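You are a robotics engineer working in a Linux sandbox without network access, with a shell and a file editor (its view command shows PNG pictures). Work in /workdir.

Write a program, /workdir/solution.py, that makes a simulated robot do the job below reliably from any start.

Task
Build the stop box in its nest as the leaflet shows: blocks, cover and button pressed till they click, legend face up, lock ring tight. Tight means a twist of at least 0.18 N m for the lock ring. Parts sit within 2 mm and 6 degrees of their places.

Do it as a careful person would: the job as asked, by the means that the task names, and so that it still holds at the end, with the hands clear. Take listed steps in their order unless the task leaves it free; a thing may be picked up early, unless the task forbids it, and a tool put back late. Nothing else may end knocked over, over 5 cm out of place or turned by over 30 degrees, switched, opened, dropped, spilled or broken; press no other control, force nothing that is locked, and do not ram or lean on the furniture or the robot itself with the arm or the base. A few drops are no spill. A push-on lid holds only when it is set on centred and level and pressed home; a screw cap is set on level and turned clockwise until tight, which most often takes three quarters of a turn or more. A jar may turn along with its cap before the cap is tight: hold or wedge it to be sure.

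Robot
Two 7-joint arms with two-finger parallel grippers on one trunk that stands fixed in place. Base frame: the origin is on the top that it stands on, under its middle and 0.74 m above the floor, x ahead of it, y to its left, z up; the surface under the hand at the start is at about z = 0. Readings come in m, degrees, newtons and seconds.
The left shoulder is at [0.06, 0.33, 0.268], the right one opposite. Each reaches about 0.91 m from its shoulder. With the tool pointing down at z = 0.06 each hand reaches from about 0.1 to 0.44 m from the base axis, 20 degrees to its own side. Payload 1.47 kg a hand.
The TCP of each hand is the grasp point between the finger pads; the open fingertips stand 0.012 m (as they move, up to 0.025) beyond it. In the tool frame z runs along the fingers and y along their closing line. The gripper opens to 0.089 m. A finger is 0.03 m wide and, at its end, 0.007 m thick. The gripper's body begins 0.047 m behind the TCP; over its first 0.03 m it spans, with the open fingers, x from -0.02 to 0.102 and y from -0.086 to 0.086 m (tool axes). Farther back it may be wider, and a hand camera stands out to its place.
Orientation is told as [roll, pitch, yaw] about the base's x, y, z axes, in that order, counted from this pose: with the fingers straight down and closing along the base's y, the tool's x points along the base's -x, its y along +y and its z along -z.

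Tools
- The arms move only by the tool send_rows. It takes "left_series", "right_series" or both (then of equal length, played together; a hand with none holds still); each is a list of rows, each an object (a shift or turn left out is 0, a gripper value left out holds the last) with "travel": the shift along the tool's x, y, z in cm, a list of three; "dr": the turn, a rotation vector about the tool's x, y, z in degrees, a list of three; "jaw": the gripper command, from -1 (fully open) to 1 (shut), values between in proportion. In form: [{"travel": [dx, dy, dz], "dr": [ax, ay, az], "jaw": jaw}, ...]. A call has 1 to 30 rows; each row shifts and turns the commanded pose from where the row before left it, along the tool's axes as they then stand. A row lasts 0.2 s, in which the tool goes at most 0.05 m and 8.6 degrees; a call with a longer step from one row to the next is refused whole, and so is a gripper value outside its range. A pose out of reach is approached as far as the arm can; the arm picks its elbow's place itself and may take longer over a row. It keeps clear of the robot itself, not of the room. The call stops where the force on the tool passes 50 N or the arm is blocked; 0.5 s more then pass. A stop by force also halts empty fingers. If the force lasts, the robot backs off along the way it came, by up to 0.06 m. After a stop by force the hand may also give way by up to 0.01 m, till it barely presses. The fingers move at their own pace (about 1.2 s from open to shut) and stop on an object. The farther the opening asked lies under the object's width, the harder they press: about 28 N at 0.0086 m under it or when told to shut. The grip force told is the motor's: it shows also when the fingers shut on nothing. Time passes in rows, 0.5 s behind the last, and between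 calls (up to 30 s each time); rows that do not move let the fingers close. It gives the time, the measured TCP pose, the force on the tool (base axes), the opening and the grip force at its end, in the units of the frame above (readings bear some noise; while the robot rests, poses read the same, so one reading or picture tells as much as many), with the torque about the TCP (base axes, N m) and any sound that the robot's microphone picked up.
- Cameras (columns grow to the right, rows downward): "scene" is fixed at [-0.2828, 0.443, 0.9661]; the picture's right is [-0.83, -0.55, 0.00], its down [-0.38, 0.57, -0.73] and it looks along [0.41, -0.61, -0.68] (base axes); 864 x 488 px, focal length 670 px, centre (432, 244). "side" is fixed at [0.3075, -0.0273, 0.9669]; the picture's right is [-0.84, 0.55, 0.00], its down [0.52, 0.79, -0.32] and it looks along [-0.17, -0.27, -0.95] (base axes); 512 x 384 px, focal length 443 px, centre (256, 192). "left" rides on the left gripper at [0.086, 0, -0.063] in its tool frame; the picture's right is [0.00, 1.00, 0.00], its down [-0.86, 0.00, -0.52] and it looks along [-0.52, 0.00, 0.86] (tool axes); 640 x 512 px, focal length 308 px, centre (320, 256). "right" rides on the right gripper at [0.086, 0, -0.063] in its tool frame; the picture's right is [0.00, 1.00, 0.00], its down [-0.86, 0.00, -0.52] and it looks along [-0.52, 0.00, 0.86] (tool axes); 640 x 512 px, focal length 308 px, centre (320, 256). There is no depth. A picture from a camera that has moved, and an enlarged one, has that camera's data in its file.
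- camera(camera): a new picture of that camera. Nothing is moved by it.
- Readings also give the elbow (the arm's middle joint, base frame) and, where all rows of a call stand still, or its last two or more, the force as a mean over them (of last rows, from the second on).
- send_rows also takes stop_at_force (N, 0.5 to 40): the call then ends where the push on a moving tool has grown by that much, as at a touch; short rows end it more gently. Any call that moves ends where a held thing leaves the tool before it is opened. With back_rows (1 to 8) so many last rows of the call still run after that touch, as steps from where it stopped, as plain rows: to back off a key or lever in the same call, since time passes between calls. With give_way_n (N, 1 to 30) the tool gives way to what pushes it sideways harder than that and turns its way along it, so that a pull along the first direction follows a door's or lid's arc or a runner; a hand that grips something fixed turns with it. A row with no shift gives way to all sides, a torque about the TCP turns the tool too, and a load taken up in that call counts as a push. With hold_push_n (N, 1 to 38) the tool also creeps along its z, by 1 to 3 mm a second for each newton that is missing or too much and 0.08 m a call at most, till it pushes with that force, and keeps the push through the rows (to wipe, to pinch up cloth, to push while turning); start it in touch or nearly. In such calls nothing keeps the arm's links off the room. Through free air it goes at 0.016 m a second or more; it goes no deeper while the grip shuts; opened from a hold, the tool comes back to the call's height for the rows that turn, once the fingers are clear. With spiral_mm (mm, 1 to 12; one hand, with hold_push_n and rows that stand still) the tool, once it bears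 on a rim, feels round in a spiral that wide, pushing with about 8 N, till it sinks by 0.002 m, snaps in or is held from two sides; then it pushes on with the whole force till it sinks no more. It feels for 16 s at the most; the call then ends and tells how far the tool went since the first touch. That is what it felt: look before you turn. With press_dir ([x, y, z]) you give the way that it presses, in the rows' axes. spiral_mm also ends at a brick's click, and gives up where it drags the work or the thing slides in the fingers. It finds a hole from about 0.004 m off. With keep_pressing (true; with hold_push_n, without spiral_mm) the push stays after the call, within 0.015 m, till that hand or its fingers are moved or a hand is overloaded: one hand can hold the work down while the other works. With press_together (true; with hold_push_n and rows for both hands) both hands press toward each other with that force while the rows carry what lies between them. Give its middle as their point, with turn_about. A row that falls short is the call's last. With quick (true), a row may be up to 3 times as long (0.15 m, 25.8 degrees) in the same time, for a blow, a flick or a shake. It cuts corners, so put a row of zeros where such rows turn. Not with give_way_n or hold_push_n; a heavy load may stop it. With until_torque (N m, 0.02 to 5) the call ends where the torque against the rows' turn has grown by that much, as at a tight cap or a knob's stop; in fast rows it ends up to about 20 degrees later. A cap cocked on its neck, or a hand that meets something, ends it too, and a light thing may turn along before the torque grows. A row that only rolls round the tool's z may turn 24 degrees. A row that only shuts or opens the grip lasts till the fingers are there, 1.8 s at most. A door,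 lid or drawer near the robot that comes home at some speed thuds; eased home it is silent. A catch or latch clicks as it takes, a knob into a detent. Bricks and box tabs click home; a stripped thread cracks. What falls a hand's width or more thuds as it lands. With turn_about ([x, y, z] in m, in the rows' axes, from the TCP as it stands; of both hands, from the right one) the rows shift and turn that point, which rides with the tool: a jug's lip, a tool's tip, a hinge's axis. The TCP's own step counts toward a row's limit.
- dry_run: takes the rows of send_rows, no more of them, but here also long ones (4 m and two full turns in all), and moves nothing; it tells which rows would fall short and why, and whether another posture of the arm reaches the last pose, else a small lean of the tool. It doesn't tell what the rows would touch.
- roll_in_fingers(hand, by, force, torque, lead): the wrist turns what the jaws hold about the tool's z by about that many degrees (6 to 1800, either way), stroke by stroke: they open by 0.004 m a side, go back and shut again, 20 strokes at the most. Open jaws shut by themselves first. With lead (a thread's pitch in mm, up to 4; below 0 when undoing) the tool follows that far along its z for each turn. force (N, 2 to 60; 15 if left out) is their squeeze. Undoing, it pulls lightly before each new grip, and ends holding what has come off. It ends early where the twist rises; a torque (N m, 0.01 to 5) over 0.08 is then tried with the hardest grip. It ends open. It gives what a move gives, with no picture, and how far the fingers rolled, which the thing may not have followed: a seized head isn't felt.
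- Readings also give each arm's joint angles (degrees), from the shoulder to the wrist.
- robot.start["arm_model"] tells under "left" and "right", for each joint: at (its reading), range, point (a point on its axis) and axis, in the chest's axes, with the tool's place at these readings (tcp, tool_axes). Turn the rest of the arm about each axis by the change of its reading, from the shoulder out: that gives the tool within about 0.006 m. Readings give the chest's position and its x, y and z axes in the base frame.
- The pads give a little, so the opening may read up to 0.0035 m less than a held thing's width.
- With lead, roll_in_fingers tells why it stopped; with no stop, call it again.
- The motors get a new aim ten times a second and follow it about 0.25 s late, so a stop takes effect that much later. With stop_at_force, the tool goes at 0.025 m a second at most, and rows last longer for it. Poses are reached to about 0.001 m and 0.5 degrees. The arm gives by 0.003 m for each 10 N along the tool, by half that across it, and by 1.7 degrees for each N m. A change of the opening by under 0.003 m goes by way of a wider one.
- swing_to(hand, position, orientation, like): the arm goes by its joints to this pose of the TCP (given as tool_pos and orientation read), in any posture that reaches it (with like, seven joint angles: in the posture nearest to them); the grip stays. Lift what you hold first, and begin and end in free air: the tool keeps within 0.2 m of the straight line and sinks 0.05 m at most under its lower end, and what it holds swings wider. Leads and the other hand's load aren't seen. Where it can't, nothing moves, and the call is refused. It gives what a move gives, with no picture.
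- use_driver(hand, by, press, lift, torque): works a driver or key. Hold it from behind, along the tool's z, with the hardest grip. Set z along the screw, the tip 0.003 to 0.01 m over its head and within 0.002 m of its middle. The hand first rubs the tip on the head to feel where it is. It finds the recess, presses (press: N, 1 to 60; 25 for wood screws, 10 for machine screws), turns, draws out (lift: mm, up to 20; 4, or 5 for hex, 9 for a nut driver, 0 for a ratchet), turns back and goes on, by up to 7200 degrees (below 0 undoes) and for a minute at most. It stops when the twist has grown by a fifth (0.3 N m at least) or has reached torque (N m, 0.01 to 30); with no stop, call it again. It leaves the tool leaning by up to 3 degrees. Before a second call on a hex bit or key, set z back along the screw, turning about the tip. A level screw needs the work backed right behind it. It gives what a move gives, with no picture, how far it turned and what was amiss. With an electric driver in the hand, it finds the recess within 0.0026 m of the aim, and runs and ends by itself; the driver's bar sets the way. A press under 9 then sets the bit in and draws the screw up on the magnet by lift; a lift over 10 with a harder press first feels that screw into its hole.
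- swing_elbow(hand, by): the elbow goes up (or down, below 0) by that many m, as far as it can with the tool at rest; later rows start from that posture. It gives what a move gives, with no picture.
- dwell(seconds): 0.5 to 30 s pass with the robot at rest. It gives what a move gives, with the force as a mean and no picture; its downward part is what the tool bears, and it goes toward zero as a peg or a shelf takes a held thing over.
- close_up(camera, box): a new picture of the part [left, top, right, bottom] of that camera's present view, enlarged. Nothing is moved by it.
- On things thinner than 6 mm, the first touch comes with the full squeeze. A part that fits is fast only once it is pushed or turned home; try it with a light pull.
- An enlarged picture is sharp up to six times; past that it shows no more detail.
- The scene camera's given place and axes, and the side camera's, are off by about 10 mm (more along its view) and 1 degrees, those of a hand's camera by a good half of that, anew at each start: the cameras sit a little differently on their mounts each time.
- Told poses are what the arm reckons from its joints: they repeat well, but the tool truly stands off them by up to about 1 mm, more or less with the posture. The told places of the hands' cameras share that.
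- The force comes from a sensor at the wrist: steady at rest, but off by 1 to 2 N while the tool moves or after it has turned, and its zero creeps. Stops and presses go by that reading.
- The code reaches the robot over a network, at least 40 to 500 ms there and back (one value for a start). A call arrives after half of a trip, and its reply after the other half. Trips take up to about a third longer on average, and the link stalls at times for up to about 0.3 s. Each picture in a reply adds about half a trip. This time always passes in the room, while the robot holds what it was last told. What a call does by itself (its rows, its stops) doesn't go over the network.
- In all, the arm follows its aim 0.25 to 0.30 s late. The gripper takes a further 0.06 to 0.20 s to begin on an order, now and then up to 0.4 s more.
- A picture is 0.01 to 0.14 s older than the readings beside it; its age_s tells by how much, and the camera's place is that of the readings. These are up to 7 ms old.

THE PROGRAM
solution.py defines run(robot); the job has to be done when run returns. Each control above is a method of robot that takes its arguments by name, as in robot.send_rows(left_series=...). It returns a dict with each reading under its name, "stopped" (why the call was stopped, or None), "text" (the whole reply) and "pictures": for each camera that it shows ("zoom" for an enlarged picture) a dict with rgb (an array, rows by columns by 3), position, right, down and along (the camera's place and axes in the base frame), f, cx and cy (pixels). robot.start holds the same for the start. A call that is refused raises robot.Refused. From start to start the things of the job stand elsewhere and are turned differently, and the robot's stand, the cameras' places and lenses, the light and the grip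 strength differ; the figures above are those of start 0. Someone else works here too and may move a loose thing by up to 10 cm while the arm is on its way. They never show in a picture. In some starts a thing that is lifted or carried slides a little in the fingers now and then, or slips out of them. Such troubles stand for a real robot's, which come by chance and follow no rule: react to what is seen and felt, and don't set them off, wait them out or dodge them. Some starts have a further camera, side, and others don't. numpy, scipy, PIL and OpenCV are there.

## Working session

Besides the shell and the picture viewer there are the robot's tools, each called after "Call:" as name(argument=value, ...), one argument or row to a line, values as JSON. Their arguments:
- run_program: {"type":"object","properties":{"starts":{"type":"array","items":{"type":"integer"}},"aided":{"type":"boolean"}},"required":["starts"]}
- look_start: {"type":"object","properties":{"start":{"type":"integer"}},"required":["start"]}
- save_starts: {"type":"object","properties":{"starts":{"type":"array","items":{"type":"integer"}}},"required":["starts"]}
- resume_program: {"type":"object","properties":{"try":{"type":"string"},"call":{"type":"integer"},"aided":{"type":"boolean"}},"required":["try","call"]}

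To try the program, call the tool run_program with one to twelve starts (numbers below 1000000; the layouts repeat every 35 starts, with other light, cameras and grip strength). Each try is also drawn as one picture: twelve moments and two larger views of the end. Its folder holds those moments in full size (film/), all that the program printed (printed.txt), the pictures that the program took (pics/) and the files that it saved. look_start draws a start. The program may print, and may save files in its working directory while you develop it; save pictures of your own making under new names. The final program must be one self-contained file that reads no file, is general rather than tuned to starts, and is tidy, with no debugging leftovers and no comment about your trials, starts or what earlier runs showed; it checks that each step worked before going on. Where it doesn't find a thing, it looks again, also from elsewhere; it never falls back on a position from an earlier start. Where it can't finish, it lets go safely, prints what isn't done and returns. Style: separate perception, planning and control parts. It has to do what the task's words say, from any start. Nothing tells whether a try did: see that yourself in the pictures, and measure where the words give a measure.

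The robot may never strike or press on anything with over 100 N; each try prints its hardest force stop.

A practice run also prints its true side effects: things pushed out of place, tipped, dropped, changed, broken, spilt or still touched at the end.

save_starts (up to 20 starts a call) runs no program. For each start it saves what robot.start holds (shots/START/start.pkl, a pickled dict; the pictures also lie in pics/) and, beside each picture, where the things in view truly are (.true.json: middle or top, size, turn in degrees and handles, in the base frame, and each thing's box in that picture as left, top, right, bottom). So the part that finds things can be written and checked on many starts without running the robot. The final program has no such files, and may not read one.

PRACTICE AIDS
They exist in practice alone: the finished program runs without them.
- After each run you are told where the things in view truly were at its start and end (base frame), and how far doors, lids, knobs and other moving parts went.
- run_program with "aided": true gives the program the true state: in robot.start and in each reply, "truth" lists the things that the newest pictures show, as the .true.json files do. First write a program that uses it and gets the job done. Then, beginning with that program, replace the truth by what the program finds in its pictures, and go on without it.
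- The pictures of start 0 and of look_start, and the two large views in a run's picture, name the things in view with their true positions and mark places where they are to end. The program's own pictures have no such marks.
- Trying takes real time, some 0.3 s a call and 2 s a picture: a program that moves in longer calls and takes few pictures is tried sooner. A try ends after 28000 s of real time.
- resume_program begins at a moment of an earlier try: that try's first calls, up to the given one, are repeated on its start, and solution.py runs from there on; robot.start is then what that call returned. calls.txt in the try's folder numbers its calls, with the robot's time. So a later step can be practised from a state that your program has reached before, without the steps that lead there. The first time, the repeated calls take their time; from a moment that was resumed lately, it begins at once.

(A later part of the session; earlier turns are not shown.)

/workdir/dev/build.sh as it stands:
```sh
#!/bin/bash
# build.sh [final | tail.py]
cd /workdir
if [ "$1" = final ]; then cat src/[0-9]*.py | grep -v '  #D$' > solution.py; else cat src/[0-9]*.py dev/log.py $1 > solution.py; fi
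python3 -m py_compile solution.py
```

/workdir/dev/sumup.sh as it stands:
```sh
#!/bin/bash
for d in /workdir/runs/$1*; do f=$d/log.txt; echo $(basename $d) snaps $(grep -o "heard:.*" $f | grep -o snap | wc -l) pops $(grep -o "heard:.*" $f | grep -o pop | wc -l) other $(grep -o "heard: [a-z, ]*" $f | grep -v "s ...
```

```bash
cd /workdir && cat src/70_job.py src/00_head.py
```

```text
# ======================================================================================
# Control: the steps of the leaflet
# ======================================================================================

def round_about(radius, count):
    """Offsets to try one after another: the middle, then a ring round it."""
    angles = np.linspace(-np.pi, np.pi, count, endpoint=False)
    return [(0, 0), *zip(radius * np.cos(angles), radius * np.sin(angles))]


@dataclass
class Seat:
    """Where a part goes, in the frame of the box, and how it is brought there."""
    kind: Kind
    pose: np.ndarray
    side: float  # toward which the hand's camera is to stand; None if the part may not be turned for that
    clear: float  # the height over the seat from which the part is aimed
    short_by: float  # a part that stops higher than this over the seat has caught on an edge
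    opening: float  # the gap of the fingers as they let go
    lowest: float = -2  # the height over the seat down to which the hand feels for it
    seems_farther: float = 0  # how much farther from the camera than it is the held part looks, by its rounded edges
    follow_up: object = None  # what is done to the part once the fingers have let go


class Assembly:
    """Fits the parts one by one."""
    POCKETS = -16.2, 0, 16.2
    PITCH = 1.5  # of the ring's thread
    TIGHT = 0.25  # N m

    def __init__(self, hands, nest):
        self.hands, self.arm = hands, hands.arms["right"]
        self.nest = nest
        self.outward = self.arm.chain.bearing(nest) - heading(nest)
        self.landmarks = [Thing(KINDS["rim"], nest), Thing(KINDS["slot"], nest)]
        self.clicks_due = 0
        self.presses = []
        self.ring_twist = 0

    def steps(self):
        """What fits each of the parts, in their order."""
        return [partial(self.fit_block, pocket=pocket) for pocket in self.POCKETS] + [
            self.fit_gland, self.fit_cover, self.fit_legend, self.fit_ring, self.fit_button]

    def place(self, seat):
        """Brings a part onto its seat, wherever it lies or falls on the way; returns it as it sits."""
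        planner, seated = self.hands.planner, Thing(seat.kind, self.nest @ seat.pose)
        planner.tried.clear()
        for _ in range(24):
            try:
                if self.try_placing(seat, seated):
                    planner.fixed.append(seated)
                    return seated
            except Mishap as mishap:
                print(f"Trying again: {mishap}.")
                note("MISHAP", mishap)  #D
        raise Unfinished(f"the {seat.kind.name} could not be fitted")

    def try_placing(self, seat, seated):
        """Tells whether the part has got onto its seat; it may first have to be set down and taken anew."""
        hands = self.hands
        if hands.load:
            hands.put_aside()
        self.press_till_clicked()
        thing = hands.find(seated)
        if is_at(thing, seated.pose, seat.short_by):
            hands.planner.loose.remove(thing)
            if not seat.follow_up:
                return True
        elif hands.pick_up(thing, seated.pose if seat.side is None else None):
            self.set_in(seat)
        else:
            return False
        if seat.follow_up:
            seat.follow_up()
        if not self.sees(seated):
            hands.astray.append(seated)
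            thing = hands.find(seated)  # a look from several sides settles it
            if not is_at(thing, seated.pose):
                raise Mishap(f"the {seat.kind.name} is not on its seat")
            hands.planner.loose.remove(thing)
        return True

    def set_in(self, seat):
        """Puts the carried part on its seat and lets go."""
        hands, load, pose = self.hands, self.hands.load, seat.pose
        if seat.side is not None:
            pose = min(seat.kind.alike(pose), key=lambda pose: abs(wrap(heading(load.tool_for(pose)) - seat.side)))
        if not hands.travel(shift(z=seat.clear + 15) @ load.tool_for(self.nest @ pose)):
            raise Mishap("the hand did not get over the box")
        if not any(self.insert(seat, pose, round_about(*ring)) for ring in ((0.75, 2), (0.9, 4), (1.4, 6), (2, 6))):
            raise Mishap(f"the {seat.kind.name} did not go in")
        hands.release(seat.opening)
        hands.rise(min(seat.clear + 10, 50))

    def sees(self, thing):
        view = self.arm.look(thing.middle, 50)
        log_truth(self.hands, thing.kind, thing.pose)  #D
        return sits_there(view, thing, self.hands.planner.fixed)

    def aim_at(self, seat, pose):
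        """Holds the part over a pose in the box, and finds from two pictures where the tool has to go."""
        hands, arm, load = self.hands, self.arm, self.hands.load
        hands.move(shift(z=seat.clear) @ load.tool_for(self.nest @ pose), step=5, stop_at_force=4)
        below = arm.look(moved(self.nest, (0, 0, 40)), 56)
        view = arm.look(moved(arm.pose @ load.held, load.kind.solid.middle), max(load.kind.solid.radius + 8, 36))
        held = measure_in_hand(view, load.kind, load.held)
        if held is None:
            load.upright = False
        else:
            load.held = held
        if held is None or load.askew:
            raise Mishap(f"the {load.kind.name} does not sit in the fingers as it should")
        parts = [thing for thing in hands.planner.fixed if thing.kind.grips] + [Thing(load.kind, below.tool @ held)]
        box = measure_box(below, self.nest, self.landmarks, parts)
        log_aim(hands, view, held, box)  #D
        return load.tool_for(box @ pose) @ shift(x=-seat.seems_farther)

    def insert(self, seat, pose, offsets):
        """Lowers the part; where it catches on an edge, it is tried a little beside. Tells whether it went in."""
        hands, arm, tool = self.hands, self.arm, self.aim_at(seat, pose)
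        clicks, weight = self.clicks(), arm.weigh()
        for offset in offsets:
            goal = shift(z=seat.lowest) @ tool @ shift(*offset)
            hands.move(at_height(goal, arm.aim[2, 3]))
            hands.move(goal, step=2, stop_at_force=3)
            note("insert", np.array(offset), "short by %.1f" % (arm.pose[2, 3] - tool[2, 3]))  #D
            if arm.pose[2, 3] < tool[2, 3] + seat.short_by:
                return True
            arm.weigh()
            if self.clicks() > clicks:
                return True
            hands.rise(3)
            if hands.lifts_box(weight):
                hands.move(goal, step=1, stop_at_force=8)
                note("ENGAGED", "short by %.1f" % (arm.pose[2, 3] - tool[2, 3]))  #D
                return True
            if self.clicks() < clicks:
                break
        hands.move(shift(z=seat.clear) @ tool, step=15)
        if self.clicks() < clicks:
            raise Mishap("an earlier part has sprung out")
        return False

    def clicks(self):
        """How many parts have been heard to click home and have stayed there."""
        return self.arm.sounds.count("snap") - self.arm.sounds.count("pop")

    def all_clicked(self):
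        return self.clicks() >= self.clicks_due

    def click_home(self, tips, gap):
        """Presses on the last part till it has clicked, and on earlier ones if one of them has sprung out."""
        self.clicks_due += 1
        self.presses.append((tips, gap))
        self.press_till_clicked()

    def press_till_clicked(self):
        """Presses lightly, at one spot after another, till every part that has been fitted has clicked."""
        for spot in round_about(1, 4):
            for tips, gap in reversed(self.presses):
                if not self.all_clicked():
                    self.press(shift(*spot) @ tips, gap, (2, 3, 4, 6, 8), lambda _: self.all_clicked())
        if not self.all_clicked():
            raise Unfinished("a part does not click home")

    def press(self, tips, gap, forces, done, proud=6):
        """Presses with the fingertips on a part that stands at most so proud, ever harder, letting go in between.

        Each press tells how far below the given place the fingertips got. It ends once done accepts that depth, and
        returns the last one.
        """
        hands, arm, touch = self.hands, self.arm, self.nest @ tips @ shift(z=-fingertip(gap) - 1)
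        above = shift(z=proud) @ touch
        if distance(arm.aim, above) > 70 or angle_between(arm.aim, above) > 15:
            if not hands.travel(shift(z=20) @ above, gap):
                raise Unfinished("the hand did not get over the box")
        elif arm.aim[2, 3] < above[2, 3]:
            hands.rise(above[2, 3] - arm.aim[2, 3])
        arm.set_gap(gap)
        arm.follow(at_height(above, arm.aim[2, 3]), above, step=10)
        for force in forces:
            arm.follow(shift(z=-12) @ touch, step=1, stop_at_force=force)
            depth = touch[2, 3] - arm.pose[2, 3]
            note("press", force, "at %.1f" % -depth)  #D
            hands.rise(5)
            if done(depth):
                break
            arm.follow(at_height(touch, arm.aim[2, 3]))
        hands.rise(19 + proud)
        return depth

    def fit_block(self, kind, pocket):
        self.landmarks.append(self.place(Seat(kind, shift(pocket, 0, 10), side=0, clear=48, short_by=3.5, opening=44)))
        self.click_home(hand_at(pocket + 7, 0, 51, 0), 14)

    def fit_gland(self, kind):
        self.place(Seat(kind, shift(32.5, 0, 14.5), side=None, clear=52, short_by=17.5, opening=34, lowest=13,
                        seems_farther=0.4, follow_up=self.push_gland))

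    def push_gland(self):
        """Pushes the gland down its slot with the shut fingers."""
        side = 180 * round(heading(inverse(self.nest) @ self.arm.aim) / 180)
        self.press(hand_at(41.5, 0, 35.2, side), 0, (5, 10, 16), lambda depth: depth > -1.6, proud=20)

    def fit_cover(self, kind):
        cover = self.place(Seat(kind, shift(z=29), side=self.outward, clear=45, short_by=3.5, opening=84,
                                seems_farther=0.7))
        self.landmarks, self.presses = [cover], []
        self.click_home(hand_at(0, 0, 62, self.outward + wrap(45 - self.outward, 90)), 62)

    def fit_legend(self, kind):
        self.place(Seat(kind, shift(z=62), side=None, clear=34, short_by=6, opening=70, seems_farther=0.25))

    def fit_ring(self, kind):
        ring = self.place(Seat(kind, shift(z=74), side=self.outward, clear=24, short_by=1.5, opening=44, lowest=-4,
                               follow_up=partial(self.try_thread, kind)))
        self.square_legend()
        self.screw_ring()
        ring.pose = at_height(ring.pose, 65)
        if not self.sees(ring):
            raise Unfinished("the lock ring is not down on the legend")
        self.press_till_clicked()

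    def try_thread(self, kind):
        """Presses lightly on the ring. Its thread catches one way up only, so one that sinks is turned over."""
        if self.press(hand_at(0, 0, 84, self.outward), 25, [2], lambda _: True) > 5:
            self.hands.take_for_flipped(Thing(kind, self.nest @ shift(z=65), exact=True))
            raise Mishap("the thread of the ring did not catch")

    def over_box(self, height, wrist, gap):
        """Brings the hand over the middle of the box, with the wrist joint at about that angle."""
        tool = hand_at(*self.nest[:2, 3], height, self.arm.chain.bearing(self.nest) - wrist)
        if not self.hands.travel(tool, gap):
            raise Unfinished("the hand did not get over the box")

    def reach_round(self, width, tips, wrist):
        """Brings the open fingers round a part on the cover, with their tips at that height once they grip it."""
        self.over_box(tips + fingertip(width) + 25, wrist, width + 11)
        if not self.arm.follow(shift(z=-25) @ self.arm.aim, step=5, stop_at_force=5):
            raise Unfinished("the fingers did not get round a part on the cover")

    def square_legend(self):
        """Turns the legend back if it is askew; it is loose until the ring is tight."""
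        arm, things = self.arm, self.hands.planner.fixed
        legend = next(thing for thing in things if thing.kind.lettered)
        for wrist in (0, 50, -50, 100):
            self.over_box(145, wrist, 69)
            askew = lettering_turn(arm.look(legend.middle, 42), legend, things)
            if askew is not None:
                if abs(askew) < 3:
                    return
                self.reach_round(58, 63, -askew / 2)
                arm.set_gap(54)
                arm.roll(askew, abs(askew) / np.ceil(abs(askew) / 8))
                arm.set_gap(69)

    def screw_ring(self):
        """Runs the ring down its thread in light strokes, and tightens it once it resists."""
        arm, turned, resistance = self.arm, 0, 0.09
        self.reach_round(33, 77, -108)
        while turned < 3600:
            start = arm.aim
            arm.set_gap(29)
            free = arm.roll(216, 24, sink=0.1, until_torque=resistance)
            turned += (heading(start) - heading(arm.aim) + 20) % 360 - 20
            height = max(77 - turned * self.PITCH / 360, 68.5)
            arm.set_gap(44)
            if free and turned < 2600:
                arm.roll(-216, 24)
                arm.follow(at_height(start, height + fingertip(33)))
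                continue
            self.reach_round(33, height, 0)
            if self.tighten():
                self.hands.rise(50)
                return
            turned, resistance = turned + 60, min(resistance + 0.04, 0.2)
            self.reach_round(33, height, -108)
        raise Unfinished("the lock ring did not get tight")

    def tighten(self):
        """Turns the ring slowly with the hardest grip; tells whether the twist rose enough."""
        arm = self.arm
        slack = arm.twist
        arm.set_gap(0)
        arm.roll(45, 1.5, until_torque=0.18)
        for _ in range(14):
            if arm.twist - slack > self.TIGHT:
                break
            arm.roll(1.5, 1.5)
        twist = arm.twist
        arm.set_gap(44)
        note("tighten", slack, twist, arm.twist)  #D
        self.ring_twist = twist - (slack + arm.twist) / 2
        return self.ring_twist > 0.21

    def fit_button(self, kind):
        button = self.place(Seat(kind, shift(z=79), side=self.outward, clear=25, short_by=6, opening=52, lowest=3,
                                 seems_farther=0.8))
        self.click_home(hand_at(0, 0, 107, self.outward), 0)
        self.arm.set_gap(FULL_GAP)
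        if not self.sees(button):
            raise Unfinished("the button is not down on its seat")


def run(robot):
    hands = Hands(robot)
    left_to_do = ["red block", "green block", "red block", "gland", "cover", "legend", "ring", "button"]
    try:
        hands.start()
        assembly = Assembly(hands, hands.survey([KINDS[name] for name in left_to_do]))
        for fit in assembly.steps():
            note("STEP", left_to_do[0])  #D
            fit(KINDS[left_to_do[0]])
            del left_to_do[0]
        print(f"Built: {assembly.clicks()} parts clicked home, and the lock ring took {assembly.ring_twist:.2f} N m.")
    except Exception as trouble:
        note(traceback.format_exc() if not isinstance(trouble, Unfinished) else trouble)  #D
        print(f"Stopped: {trouble}. Not done: {', '.join(left_to_do)}.")
    finally:
        hands.withdraw()
"""Builds the emergency stop box in its nest.

Lengths are in mm and angles in degrees; only the class Arm speaks the robot's units.
A pose is a 4 x 4 matrix, in the base frame unless its name says otherwise.
"""
import heapq
import re
from collections import Counter
from dataclasses import dataclass
from functools import cached_property, partial
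from itertools import combinations, islice, product
from operator import itemgetter

import cv2
import numpy as np
from scipy import ndimage
from scipy.optimize import linear_sum_assignment
from scipy.spatial import ConvexHull, cKDTree
from scipy.spatial.transform import Rotation

SCORE = itemgetter(0)  # of a pair that begins with its score


# ======================================================================================
# Geometry
# ======================================================================================

def shift(x=0.0, y=0.0, z=0.0):
    pose = np.eye(4)
    pose[:3, 3] = x, y, z
    return pose


def turn(x=0.0, y=0.0, z=0.0):
    """The turn given by a rotation vector."""
    pose = np.eye(4)
    pose[:3, :3] = cv2.Rodrigues(np.radians([x, y, z]))[0]
    return pose


def motion(vector):
    """A shift followed by a turn, from six numbers."""
    return shift(*vector[:3]) @ turn(*vector[3:6])


def inverse(pose):
    back = np.eye(4)
    back[:3, :3] = pose[:3, :3].T
    back[:3, 3] = -pose[:3, :3].T @ pose[:3, 3]
    return back


def moved(pose, points):
    return np.asarray(points, float) @ pose[:3, :3].T + pose[:3, 3]


def turn_between(first, second):
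    """The rotation vector from one pose to another, in the axes of the first."""
    return Rotation.from_matrix(first[:3, :3].T @ second[:3, :3]).as_rotvec(degrees=True)


def angle_between(first, second):
    return np.linalg.norm(turn_between(first, second))


def distance(first, second):
    return np.linalg.norm(first[:3, 3] - second[:3, 3])


def apart(first, second):
    """The distance of two points as seen from above."""
    return np.hypot(first[0] - second[0], first[1] - second[1])


def blend(first, second, share):
    between = first @ turn(*turn_between(first, second) * share)
    between[:3, 3] += (second[:3, 3] - first[:3, 3]) * share
    return between


def heading(pose):
    return np.degrees(np.arctan2(pose[1, 0], pose[0, 0]))


def lean(pose):
    """How far a pose's z axis is from straight up."""
    return np.degrees(np.arccos(np.clip(pose[2, 2], -1, 1)))


def wrap(angle, period=360):
    return (angle + period / 2) % period - period / 2


def cuboid(xs, ys, zs, chamfer=0.0):
    """The corners of a box, given by its two limits along each axis."""
    corners = np.array([(x, y, z) for x in xs for y in ys for z in zs], float)
    if not chamfer:
        return corners
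    inward = np.sign(corners.mean(0) - corners) * chamfer
    return np.vstack([corners + inward * (1 - axis) for axis in np.eye(3)])


def lathe(*profile, sides=48):
    """The corners of a body round the z axis, from (radius, height) pairs."""
    angles = np.linspace(0, 2 * np.pi, sides, endpoint=False)
    return np.array([(r * np.cos(a), r * np.sin(a), z) for r, z in profile for a in angles])


def at_height(pose, height):
    return shift(z=height - pose[2, 3]) @ pose


def stood(pose):
    """The nearest pose that stands upright on the table."""
    return shift(*pose[:2, 3]) @ turn(z=heading(pose))


POINT_DOWN = turn(y=180)


def hand_at(x, y, z, side, tilt=0.0):
    """The tool pointing down with its camera toward side; a tilt leans the wrist the camera's way."""
    return shift(x, y, z) @ turn(z=side) @ turn(y=tilt) @ turn(z=180) @ POINT_DOWN
```

Call:
run_program(
  starts=[316,317,318,319,320,321,322,323,324,325,326,327],
)

```text
start 316: the program ran to its end; ended at 854 s after 615 calls; force stops 0; side effects: none; picture: runs/083_start316/film.png
truly, at the start (base frame, m): cable gland middle [0.394, -0.199, 0.01], turned 141.0 degrees; legend plate middle [0.358, -0.06, 0.018], turned -90.0 degrees; stop box cover middle [0.512, -0.597, 0.031], turned 149.0 degrees; lock ring middle [0.379, -0.465, 0.005], turned 45.0 degrees; mushroom button middle [0.315, -0.474, 0.014], turned -68.0 degrees; red contact block middle [0.16, 0.024, 0.022], turned 80.0 degrees; green contact block middle [0.203, -0.336, 0.022], turned -154.0 degrees; red contact block middle [0.288, -0.219, 0.022], turned 52.0 degrees; leaflet middle [0.562, -0.284, 0.133], turned -80.0 degrees; worn brake disc middle [0.283, 0.09, 0.008], turned -80.0 degrees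; joint cover middle [0.323, 0.225, 0.083], turned -90.0 degrees; stop box base middle [0.333, -0.365, 0.021], turned -90.0 degrees; leaflet middle [0.622, 0.295, 0.133], turned -90.0 degrees
truly, at the end (base frame, m): cable gland middle [0.333, -0.41, 0.025], turned -91.0 degrees; legend plate middle [0.333, -0.365, 0.064], turned -90.0 degrees; stop box cover middle [0.333, -0.365, 0.06], turned 89.0 degrees; lock ring middle [0.333, -0.365, 0.07], turned -7.0 degrees; mushroom button middle [0.333, -0.365, 0.093], turned 8.0 degrees; red contact block middle [0.333, -0.381, 0.032], turned -91.0 degrees; green contact block middle [0.333, -0.365, 0.032], turned 90.0 degrees; red contact block middle [0.333, -0.349, 0.032], turned -91.0 degrees; stop box base middle [0.333, -0.365, 0.021], turned -91.0 degrees; leaflet middle [0.562, -0.284, 0.133], turned -80.0 degrees; joint cover middle [0.323, 0.225, 0.083], turned -90.0 degrees
Trying again: the fingers did not get hold of the gland.
Built: 5 parts clicked home, and the lock ring took 0.27 N m.

start 317: the program ran to its end; ended at 643 s after 462 calls; force stops 0; side effects: none; picture: runs/083_start317/film.png
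truly, at the start (base frame, m): cable gland middle [0.334, -0.232, 0.01], turned 176.0 degrees; legend plate middle [0.358, -0.06, 0.018], turned -90.0 degrees; stop box cover middle [0.197, -0.491, 0.031], turned 127.0 degrees; lock ring middle [0.301, -0.574, 0.005], turned -81.0 degrees; mushroom button middle [0.489, -0.424, 0.014], turned -3.0 degrees; red contact block middle [0.473, -0.076, 0.022], turned 5.0 degrees; green contact block middle [0.322, -0.166, 0.022], turned 168.0 degrees; red contact block middle [0.461, -0.244, 0.022], turned -67.0 degrees; stop box base middle [0.333, -0.365, 0.021], turned -90.0 degrees; leaflet middle [0.629, -0.338, 0.133], turned -88.0 degrees; safety goggles middle [0.518, -0.88, 0.257], turned -80.0 degrees; worn brake disc middle [0.283, 0.09, 0.008], turned -80.0 degrees; joint cover middle [0.323, 0.225, 0.083], turned -90.0 degrees
truly, at the end (base frame, m): cable gland middle [0.333, -0.409, 0.025], turned -90.0 degrees; legend plate middle [0.333, -0.365, 0.064], turned -91.0 degrees; stop box cover middle [0.333, -0.365, 0.06], turned -180.0 degrees; lock ring middle [0.333, -0.365, 0.07], turned -149.0 degrees; mushroom button middle [0.332, -0.365, 0.093], turned -108.0 degrees; red contact block middle [0.333, -0.349, 0.032], turned -90.0 degrees; green contact block middle [0.333, -0.365, 0.032], turned -90.0 degrees; red contact block middle [0.333, -0.381, 0.032], turned 90.0 degrees; stop box base middle [0.333, -0.365, 0.021], turned -90.0 degrees; leaflet middle [0.629, -0.338, 0.133], turned -88.0 degrees; joint cover middle [0.323, 0.225, 0.083], turned -90.0 degrees
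Built: 5 parts clicked home, and the lock ring took 0.27 N m.

start 318: the program ran to its end; ended at 626 s after 470 calls; force stops 0; side effects: none; picture: runs/083_start318/film.png
truly, at the start (base frame, m): cable gland middle [0.406, 0.225, 0.01], turned -121.0 degrees; legend plate middle [0.308, 0.19, 0.018], turned -90.0 degrees; stop box cover middle [0.288, -0.302, 0.031], turned -66.0 degrees; lock ring middle [0.315, -0.003, 0.005], turned -58.0 degrees; mushroom button middle [0.154, -0.127, 0.014], turned 129.0 degrees; red contact block middle [0.416, -0.138, 0.022], turned -142.0 degrees; green contact block middle [0.19, 0.045, 0.022], turned 174.0 degrees; red contact block middle [0.252, 0.154, 0.022], turned -20.0 degrees; leaflet middle [0.559, -0.116, 0.133], turned -91.0 degrees; stop box base middle [0.283, -0.115, 0.021], turned -90.0 degrees; worn brake disc middle [0.233, 0.34, 0.008], turned -80.0 degrees
truly, at the end (base frame, m): cable gland middle [0.283, -0.16, 0.025], turned -90.0 degrees; legend plate middle [0.283, -0.115, 0.064], turned -91.0 degrees; stop box cover middle [0.283, -0.115, 0.06], turned -90.0 degrees; lock ring middle [0.283, -0.115, 0.07], turned -64.0 degrees; mushroom button middle [0.283, -0.115, 0.093], turned 123.0 degrees; red contact block middle [0.283, -0.131, 0.032], turned 89.0 degrees; green contact block middle [0.283, -0.115, 0.032], turned 90.0 degrees; red contact block middle [0.283, -0.099, 0.032], turned 90.0 degrees; stop box base middle [0.283, -0.115, 0.021], turned -90.0 degrees; joint cover middle [0.273, 0.475, 0.083], turned -90.0 degrees; leaflet middle [0.559, -0.116, 0.133], turned -91.0 degrees; leaflet middle [0.572, 0.545, 0.133], turned -90.0 degrees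; worn brake disc middle [0.233, 0.34, 0.008], turned -80.0 degrees
truly, parts that move: top tool cabinet drawer slides from 0 (shut) to 375 (open) mm: 0 at the start, 0 to 0 on the way, 0 at the end; second tool cabinet drawer slides from 0 (shut) to 375 (open) mm: 0 at the start, 0 to 0 on the way, 0 at the end
Built: 5 parts clicked home, and the lock ring took 0.27 N m.

start 319: the program ran to its end; ended at 777 s after 609 calls; force stops 0; side effects: none; picture: runs/083_start319/film.png
truly, at the start (base frame, m): cable gland middle [0.466, -0.318, 0.01], turned -82.0 degrees; legend plate middle [0.358, -0.06, 0.018], turned -90.0 degrees; stop box cover middle [0.37, -0.502, 0.031], turned 132.0 degrees; lock ring middle [0.33, -0.254, 0.005], turned 11.0 degrees; mushroom button middle [0.267, -0.263, 0.014], turned -57.0 degrees; red contact block middle [0.212, -0.321, 0.022], turned -15.0 degrees; green contact block middle [0.418, -0.182, 0.022], turned -152.0 degrees; red contact block middle [0.224, -0.199, 0.022], turned 113.0 degrees; leaflet middle [0.619, -0.276, 0.133], turned -94.0 degrees; worn brake disc middle [0.283, 0.09, 0.008], turned -80.0 degrees; stop box base middle [0.333, -0.365, 0.021], turned -90.0 degrees; joint cover middle [0.323, 0.225, 0.083], turned -90.0 degrees
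truly, at the end (base frame, m): cable gland middle [0.333, -0.41, 0.025], turned -91.0 degrees; legend plate middle [0.333, -0.365, 0.064], turned -91.0 degrees; stop box cover middle [0.333, -0.365, 0.06], turned 179.0 degrees; lock ring middle [0.333, -0.365, 0.07], turned 3.0 degrees; mushroom button middle [0.333, -0.365, 0.093], turned -124.0 degrees; red contact block middle [0.333, -0.381, 0.032], turned -91.0 degrees; green contact block middle [0.333, -0.365, 0.032], turned -91.0 degrees; red contact block middle [0.333, -0.349, 0.032], turned -91.0 degrees; stop box base middle [0.333, -0.365, 0.021], turned -91.0 degrees; leaflet middle [0.619, -0.276, 0.133], turned -94.0 degrees; joint cover middle [0.323, 0.225, 0.083], turned -90.0 degrees
Trying again: the fingers did not get hold of the button.
Built: 5 parts clicked home, and the lock ring took 0.26 N m.

start 320: the program ran to its end; ended at 581 s after 487 calls; force stops 0; side effects: none; picture: runs/083_start320/film.png
truly, at the start (base frame, m): cable gland middle [0.149, -0.158, 0.01], turned 84.0 degrees; legend plate middle [0.258, -0.06, 0.018], turned -90.0 degrees; stop box cover middle [0.287, -0.208, 0.031], turned 162.0 degrees; lock ring middle [0.362, -0.427, 0.005], turned -18.0 degrees; mushroom button middle [0.194, -0.246, 0.014], turned 24.0 degrees; red contact block middle [0.261, -0.485, 0.022], turned 172.0 degrees; green contact block middle [0.23, 0.016, 0.022], turned -24.0 degrees; red contact block middle [0.324, -0.117, 0.022], turned 179.0 degrees; leaflet middle [0.529, -0.33, 0.133], turned -91.0 degrees; safety goggles middle [0.418, -0.88, 0.257], turned -80.0 degrees; stop box base middle [0.233, -0.365, 0.021], turned -90.0 degrees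; leaflet middle [0.522, 0.295, 0.133], turned -90.0 degrees; joint cover middle [0.223, 0.225, 0.083], turned -90.0 degrees
truly, at the end (base frame, m): cable gland middle [0.233, -0.41, 0.025], turned -91.0 degrees; legend plate middle [0.233, -0.365, 0.064], turned -92.0 degrees; stop box cover middle [0.233, -0.365, 0.06], turned 89.0 degrees; lock ring middle [0.233, -0.365, 0.07], turned 107.0 degrees; mushroom button middle [0.233, -0.365, 0.093], turned -24.0 degrees; red contact block middle [0.233, -0.381, 0.032], turned 89.0 degrees; green contact block middle [0.233, -0.365, 0.032], turned 90.0 degrees; red contact block middle [0.233, -0.349, 0.032], turned 90.0 degrees; stop box base middle [0.233, -0.365, 0.021], turned -91.0 degrees; leaflet middle [0.529, -0.33, 0.133], turned -91.0 degrees; joint cover middle [0.223, 0.225, 0.083], turned -90.0 degrees; leaflet middle [0.522, 0.295, 0.133], turned -90.0 degrees
Trying again: the fingers did not get hold of the gland.
Built: 5 parts clicked home, and the lock ring took 0.32 N m.

start 321: the program ran to its end; ended at 548 s after 451 calls; force stops 0; side effects: none; picture: runs/083_start321/film.png
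truly, at the start (base frame, m): cable gland middle [0.3, -0.476, 0.01], turned -141.0 degrees; legend plate middle [0.358, -0.06, 0.018], turned -90.0 degrees; stop box cover middle [0.416, -0.531, 0.031], turned 177.0 degrees; lock ring middle [0.443, -0.367, 0.005], turned 49.0 degrees; mushroom button middle [0.203, -0.612, 0.014], turned 114.0 degrees; red contact block middle [0.413, -0.2, 0.022], turned 102.0 degrees; green contact block middle [0.187, -0.25, 0.022], turned 130.0 degrees; red contact block middle [0.255, -0.28, 0.022], turned -97.0 degrees; stop box base middle [0.333, -0.365, 0.021], turned -90.0 degrees; worn brake disc middle [0.283, 0.09, 0.008], turned -80.0 degrees; leaflet middle [0.625, -0.328, 0.133], turned -91.0 degrees; joint cover middle [0.323, 0.225, 0.083], turned -90.0 degrees; safety goggles middle [0.518, -0.88, 0.257], turned -80.0 degrees
truly, at the end (base frame, m): cable gland middle [0.333, -0.41, 0.025], turned -91.0 degrees; legend plate middle [0.333, -0.365, 0.064], turned -91.0 degrees; stop box cover middle [0.333, -0.365, 0.06], turned 90.0 degrees; lock ring middle [0.333, -0.365, 0.07], turned 177.0 degrees; mushroom button middle [0.333, -0.365, 0.093], turned 69.0 degrees; red contact block middle [0.333, -0.381, 0.032], turned -90.0 degrees; green contact block middle [0.333, -0.365, 0.032], turned 90.0 degrees; red contact block middle [0.333, -0.349, 0.032], turned 89.0 degrees; stop box base middle [0.333, -0.365, 0.021], turned -91.0 degrees; leaflet middle [0.625, -0.328, 0.133], turned -91.0 degrees; joint cover middle [0.323, 0.225, 0.083], turned -90.0 degrees
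Built: 5 parts clicked home, and the lock ring took 0.26 N m.

start 322: the program ran to its end; ended at 706 s after 518 calls; force stops 0; side effects: none; picture: runs/083_start322/film.png
truly, at the start (base frame, m): cable gland middle [0.342, -0.201, 0.01], turned -56.0 degrees; legend plate middle [0.358, -0.06, 0.018], turned -90.0 degrees; stop box cover middle [0.382, -0.562, 0.031], turned 6.0 degrees; lock ring middle [0.414, -0.201, 0.005], turned 173.0 degrees; mushroom button middle [0.231, -0.373, 0.014], turned -145.0 degrees; red contact block middle [0.136, -0.143, 0.022], turned 18.0 degrees; green contact block middle [0.435, -0.306, 0.022], turned -14.0 degrees; red contact block middle [0.325, -0.274, 0.022], turned -52.0 degrees; worn brake disc middle [0.283, 0.09, 0.008], turned -80.0 degrees; joint cover middle [0.323, 0.225, 0.083], turned -90.0 degrees; stop box base middle [0.333, -0.365, 0.021], turned -90.0 degrees; leaflet middle [0.628, -0.337, 0.133], turned -89.0 degrees; safety goggles middle [0.518, -0.88, 0.257], turned -80.0 degrees
truly, at the end (base frame, m): cable gland middle [0.333, -0.41, 0.025], turned -91.0 degrees; legend plate middle [0.333, -0.365, 0.064], turned -91.0 degrees; stop box cover middle [0.333, -0.365, 0.06], turned -91.0 degrees; lock ring middle [0.333, -0.365, 0.07], turned 118.0 degrees; mushroom button middle [0.333, -0.365, 0.093], turned -177.0 degrees; red contact block middle [0.333, -0.381, 0.032], turned -91.0 degrees; green contact block middle [0.333, -0.365, 0.032], turned 89.0 degrees; red contact block middle [0.333, -0.349, 0.032], turned -91.0 degrees; stop box base middle [0.333, -0.365, 0.021], turned -91.0 degrees; leaflet middle [0.628, -0.337, 0.133], turned -89.0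 degrees; joint cover middle [0.323, 0.225, 0.083], turned -90.0 degrees
Trying again: the button is no longer where it was.
Built: 5 parts clicked home, and the lock ring took 0.28 N m.

start 323: the program ran to its end; ended at 580 s after 512 calls; force stops 0; side effects: none; picture: runs/083_start323/film.png
truly, at the start (base frame, m): cable gland middle [0.197, -0.444, 0.01], turned -163.0 degrees; legend plate middle [0.358, -0.06, 0.018], turned -90.0 degrees; stop box cover middle [0.293, -0.553, 0.031], turned 98.0 degrees; lock ring middle [0.491, -0.159, 0.005], turned 77.0 degrees; mushroom button middle [0.399, -0.472, 0.014], turned 45.0 degrees; red contact block middle [0.199, -0.244, 0.022], turned 113.0 degrees; green contact block middle [0.27, -0.212, 0.022], turned 106.0 degrees; red contact block middle [0.465, -0.237, 0.022], turned -68.0 degrees; stop box base middle [0.333, -0.365, 0.021], turned -90.0 degrees; leaflet middle [0.634, -0.4, 0.133], turned -90.0 degrees; joint cover middle [0.323, 0.225, 0.083], turned -90.0 degrees; worn brake disc middle [0.283, 0.09, 0.008], turned -80.0 degrees; leaflet middle [0.622, 0.295, 0.133], turned -90.0 degrees
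truly, at the end (base frame, m): cable gland middle [0.333, -0.409, 0.025], turned -90.0 degrees; legend plate middle [0.333, -0.365, 0.064], turned -90.0 degrees; stop box cover middle [0.333, -0.365, 0.06], turned 0.0 degrees; lock ring middle [0.333, -0.365, 0.07], turned -36.0 degrees; mushroom button middle [0.332, -0.364, 0.093], turned 76.0 degrees; red contact block middle [0.333, -0.381, 0.032], turned 90.0 degrees; green contact block middle [0.333, -0.365, 0.032], turned -90.0 degrees; red contact block middle [0.333, -0.349, 0.032], turned 90.0 degrees; stop box base middle [0.333, -0.365, 0.021], turned -90.0 degrees; leaflet middle [0.634, -0.4, 0.133], turned -90.0 degrees; joint cover middle [0.323, 0.225, 0.083], turned -90.0 degrees
Trying again: the cover is no longer where it was.
Built: 5 parts clicked home, and the lock ring took 0.29 N m.

start 324: the program ran to its end; ended at 487 s after 415 calls; force stops 0; side effects: none; picture: runs/083_start324/film.png
truly, at the start (base frame, m): cable gland middle [0.442, -0.08, 0.01], turned 76.0 degrees; legend plate middle [0.358, -0.06, 0.018], turned -90.0 degrees; stop box cover middle [0.45, -0.286, 0.031], turned -155.0 degrees; lock ring middle [0.224, -0.451, 0.005], turned -79.0 degrees; mushroom button middle [0.281, -0.191, 0.014], turned -26.0 degrees; red contact block middle [0.314, -0.292, 0.022], turned 145.0 degrees; green contact block middle [0.438, -0.174, 0.022], turned -172.0 degrees; red contact block middle [0.157, 0.002, 0.022], turned 58.0 degrees; stop box base middle [0.333, -0.365, 0.021], turned -90.0 degrees; joint cover middle [0.323, 0.225, 0.083], turned -90.0 degrees; worn brake disc middle [0.283, 0.09, 0.008], turned -80.0 degrees; leaflet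 middle [0.626, -0.357, 0.133], turned -87.0 degrees; leaflet middle [0.622, 0.295, 0.133], turned -90.0 degrees
truly, at the end (base frame, m): cable gland middle [0.333, -0.41, 0.025], turned -90.0 degrees; legend plate middle [0.333, -0.365, 0.064], turned -91.0 degrees; stop box cover middle [0.333, -0.365, 0.06], turned 0.0 degrees; lock ring middle [0.333, -0.365, 0.07], turned -57.0 degrees; mushroom button middle [0.333, -0.365, 0.093], turned -57.0 degrees; red contact block middle [0.333, -0.349, 0.032], turned -90.0 degrees; green contact block middle [0.333, -0.365, 0.032], turned -90.0 degrees; red contact block middle [0.333, -0.381, 0.032], turned -90.0 degrees; stop box base middle [0.333, -0.365, 0.021], turned -90.0 degrees; leaflet middle [0.626, -0.357, 0.133], turned -87.0 degrees; joint cover middle [0.323, 0.225, 0.083], turned -90.0 degrees
Built: 5 parts clicked home, and the lock ring took 0.29 N m.

start 325: the program ran to its end; ended at 523 s after 461 calls; force stops 0; side effects: none; picture: runs/083_start325/film.png
truly, at the start (base frame, m): cable gland middle [0.395, -0.113, 0.01], turned -129.0 degrees; legend plate middle [0.308, 0.19, 0.018], turned -90.0 degrees; stop box cover middle [0.289, -0.247, 0.031], turned -128.0 degrees; lock ring middle [0.297, -0.001, 0.005], turned 176.0 degrees; mushroom button middle [0.137, -0.207, 0.014], turned 74.0 degrees; red contact block middle [0.137, -0.096, 0.022], turned -23.0 degrees; green contact block middle [0.416, -0.178, 0.022], turned 110.0 degrees; red contact block middle [0.179, 0.087, 0.022], turned 163.0 degrees; leaflet middle [0.577, -0.056, 0.133], turned -91.0 degrees; safety goggles middle [0.468, -0.63, 0.257], turned -80.0 degrees; stop box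 base middle [0.283, -0.115, 0.021], turned -90.0 degrees; top tool cabinet drawer middle [0.366, -0.78, 0.123], slid to 0.0 (shut 0.0, open 0.375); second tool cabinet drawer middle [0.366, -0.78, 0.015], slid to 0.0 (shut 0.0, open 0.375)
truly, at the end (base frame, m): cable gland middle [0.283, -0.16, 0.025], turned -91.0 degrees; legend plate middle [0.283, -0.115, 0.064], turned -91.0 degrees; stop box cover middle [0.283, -0.115, 0.06], turned 179.0 degrees; lock ring middle [0.283, -0.115, 0.07], turned 152.0 degrees; mushroom button middle [0.283, -0.115, 0.093], turned 57.0 degrees; red contact block middle [0.283, -0.131, 0.032], turned -91.0 degrees; green contact block middle [0.283, -0.115, 0.032], turned -91.0 degrees; red contact block middle [0.283, -0.099, 0.032], turned 89.0 degrees; stop box base middle [0.283, -0.115, 0.021], turned -91.0 degrees; joint cover middle [0.273, 0.475, 0.083], turned -90.0 degrees; leaflet middle [0.577, -0.056, 0.133], turned -91.0 degrees; leaflet middle [0.572, 0.545, 0.133], turned -90.0 degrees; worn brake disc middle [0.233, 0.34, 0.008], turned -80.0 degrees
truly, parts that move: top tool cabinet drawer slides from 0 (shut) to 375 (open) mm: 0 at the start, 0 to 0 on the way, 0 at the end; second tool cabinet drawer slides from 0 (shut) to 375 (open) mm: 0 at the start, 0 to 0 on the way, 0 at the end
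Built: 5 parts clicked home, and the lock ring took 0.29 N m.

start 326: the program ran to its end; ended at 726 s after 545 calls; force stops 0; side effects: none; picture: runs/083_start326/film.png
truly, at the start (base frame, m): cable gland middle [0.278, -0.118, 0.01], turned -114.0 degrees; legend plate middle [0.358, -0.06, 0.018], turned -90.0 degrees; stop box cover middle [0.359, -0.233, 0.031], turned -4.0 degrees; lock ring middle [0.435, -0.208, 0.005], turned 72.0 degrees; mushroom button middle [0.442, -0.31, 0.014], turned 18.0 degrees; red contact block middle [0.236, -0.253, 0.022], turned 140.0 degrees; green contact block middle [0.193, -0.485, 0.022], turned -104.0 degrees; red contact block middle [0.164, -0.34, 0.022], turned 5.0 degrees; stop box base middle [0.333, -0.365, 0.021], turned -90.0 degrees; worn brake disc middle [0.283, 0.09, 0.008], turned -80.0 degrees; leaflet middle [0.61, -0.322, 0.133], turned -92.0 degrees; joint cover middle [0.323, 0.225, 0.083], turned -90.0 degrees
truly, at the end (base frame, m): cable gland middle [0.333, -0.41, 0.025], turned -91.0 degrees; legend plate middle [0.333, -0.365, 0.064], turned -91.0 degrees; stop box cover middle [0.333, -0.365, 0.06], turned -1.0 degrees; lock ring middle [0.333, -0.365, 0.07], turned -85.0 degrees; mushroom button middle [0.333, -0.365, 0.093], turned -147.0 degrees; red contact block middle [0.333, -0.381, 0.032], turned 89.0 degrees; green contact block middle [0.333, -0.365, 0.032], turned -91.0 degrees; red contact block middle [0.333, -0.349, 0.032], turned -90.0 degrees; stop box base middle [0.333, -0.365, 0.021], turned -91.0 degrees; leaflet middle [0.61, -0.322, 0.133], turned -92.0 degrees; joint cover middle [0.323, 0.225, 0.083], turned -90.0 degrees
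Trying again: the gland slipped out of the fingers.
Built: 5 parts clicked home, and the lock ring took 0.26 N m.

start 327: the program ran to its end; ended at 685 s after 482 calls; force stops 0; side effects: none; picture: runs/083_start327/film.png
truly, at the start (base frame, m): cable gland middle [0.36, -0.203, 0.01], turned -150.0 degrees; legend plate middle [0.358, -0.06, 0.018], turned -90.0 degrees; stop box cover middle [0.234, -0.465, 0.031], turned 171.0 degrees; lock ring middle [0.128, -0.477, 0.005], turned -71.0 degrees; mushroom button middle [0.422, -0.552, 0.014], turned -167.0 degrees; red contact block middle [0.217, -0.388, 0.022], turned -161.0 degrees; green contact block middle [0.457, -0.335, 0.022], turned 81.0 degrees; red contact block middle [0.24, -0.186, 0.022], turned -2.0 degrees; worn brake disc middle [0.283, 0.09, 0.008], turned -80.0 degrees; leaflet middle [0.631, -0.334, 0.133], turned -91.0 degrees; stop box base middle [0.333, -0.365, 0.021], turned -90.0 degrees; leaflet middle [0.622, 0.295, 0.133], turned -90.0 degrees; safety goggles middle [0.518, -0.88, 0.257], turned -80.0 degrees
truly, at the end (base frame, m): cable gland middle [0.333, -0.41, 0.025], turned -91.0 degrees; legend plate middle [0.333, -0.365, 0.064], turned -91.0 degrees; stop box cover middle [0.333, -0.365, 0.06], turned 179.0 degrees; lock ring middle [0.333, -0.365, 0.07], turned -4.0 degrees; mushroom button middle [0.333, -0.365, 0.093], turned -153.0 degrees; red contact block middle [0.333, -0.381, 0.032], turned 90.0 degrees; green contact block middle [0.333, -0.365, 0.032], turned 90.0 degrees; red contact block middle [0.333, -0.349, 0.032], turned -91.0 degrees; stop box base middle [0.333, -0.365, 0.021], turned -91.0 degrees;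 leaflet middle [0.631, -0.334, 0.133], turned -91.0 degrees
Built: 5 parts clicked home, and the lock ring took 0.27 N m.
```

```bash
cd /workdir && dev/sumup.sh 083 && rm -rf /tmp/src_e75 && cp -r src /tmp/src_e75 && dev/build.sh final && cp solution.py dev/final_e75.py && python3 dev/lint.py; grep -n "note(\|log_\|#D\|debug\|traceback" solution.py; wc solution.py; grep -h "MISHAP\|NO ROUTE\|NO REACH\|NOT FREE\|HEAVY\|NO TOUCH" runs/083*/log.txt | cut -c1-150
```

```text
083_start316 snaps 5 pops 0 other | presses 1 | aside 3 | tighten -0.01 0.26 0.0 0
083_start317 snaps 5 pops 0 other | presses 1 | aside 1 | tighten 0.0 0.27 0.0 0
083_start318 snaps 5 pops 0 other | presses 1 | aside 1 | tighten -0.01 0.26 0.0 0
083_start319 snaps 5 pops 0 other | presses 1 | aside 3 | tighten 0.0 0.26 0.0 0
083_start320 snaps 5 pops 0 other | presses 1 | aside 1 | tighten 0.01 0.32 0.0 0
083_start321 snaps 5 pops 0 other | presses 1 | aside 2 | tighten 0.0 0.26 0.0 0
083_start322 snaps 5 pops 0 other | presses 1 | aside 1 | tighten 0.0 0.28 0.0 0
083_start323 snaps 5 pops 0 other | presses 1 | aside 2 | tighten 0.0 0.29 0.0 0
083_start324 snaps 5 pops 0 other | presses 1 | aside 0 | tighten 0.0 0.3 0.01 0
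083_start325 snaps 5 pops 0 other | presses 2 | aside 1 | tighten 0.01 0.29 -0.01 0
083_start326 snaps 5 pops 0 other | presses 1 | aside 2 | tighten 0.0 0.26 0.0 0
083_start327 snaps 5 pops 0 other | presses 1 | aside 2 | tighten 0.0 0.27 0.0 0
unused def run
2425 lines
  2424  13696 116965 solution.py
MISHAP the fingers did not get hold of the gland
MISHAP the fingers did not get hold of the button
MISHAP the fingers did not get hold of the gland
MISHAP the button is no longer where it was
MISHAP the cover is no longer where it was
NO ROUTE [290. 523. 380.  40.] [ 186.6  -338.73   91.77    3.  ]
NO ROUTE [290. 523. 380.  40.] [ 186.6  -338.73   91.77    3.  ]
MISHAP the gland slipped out of the fingers
```

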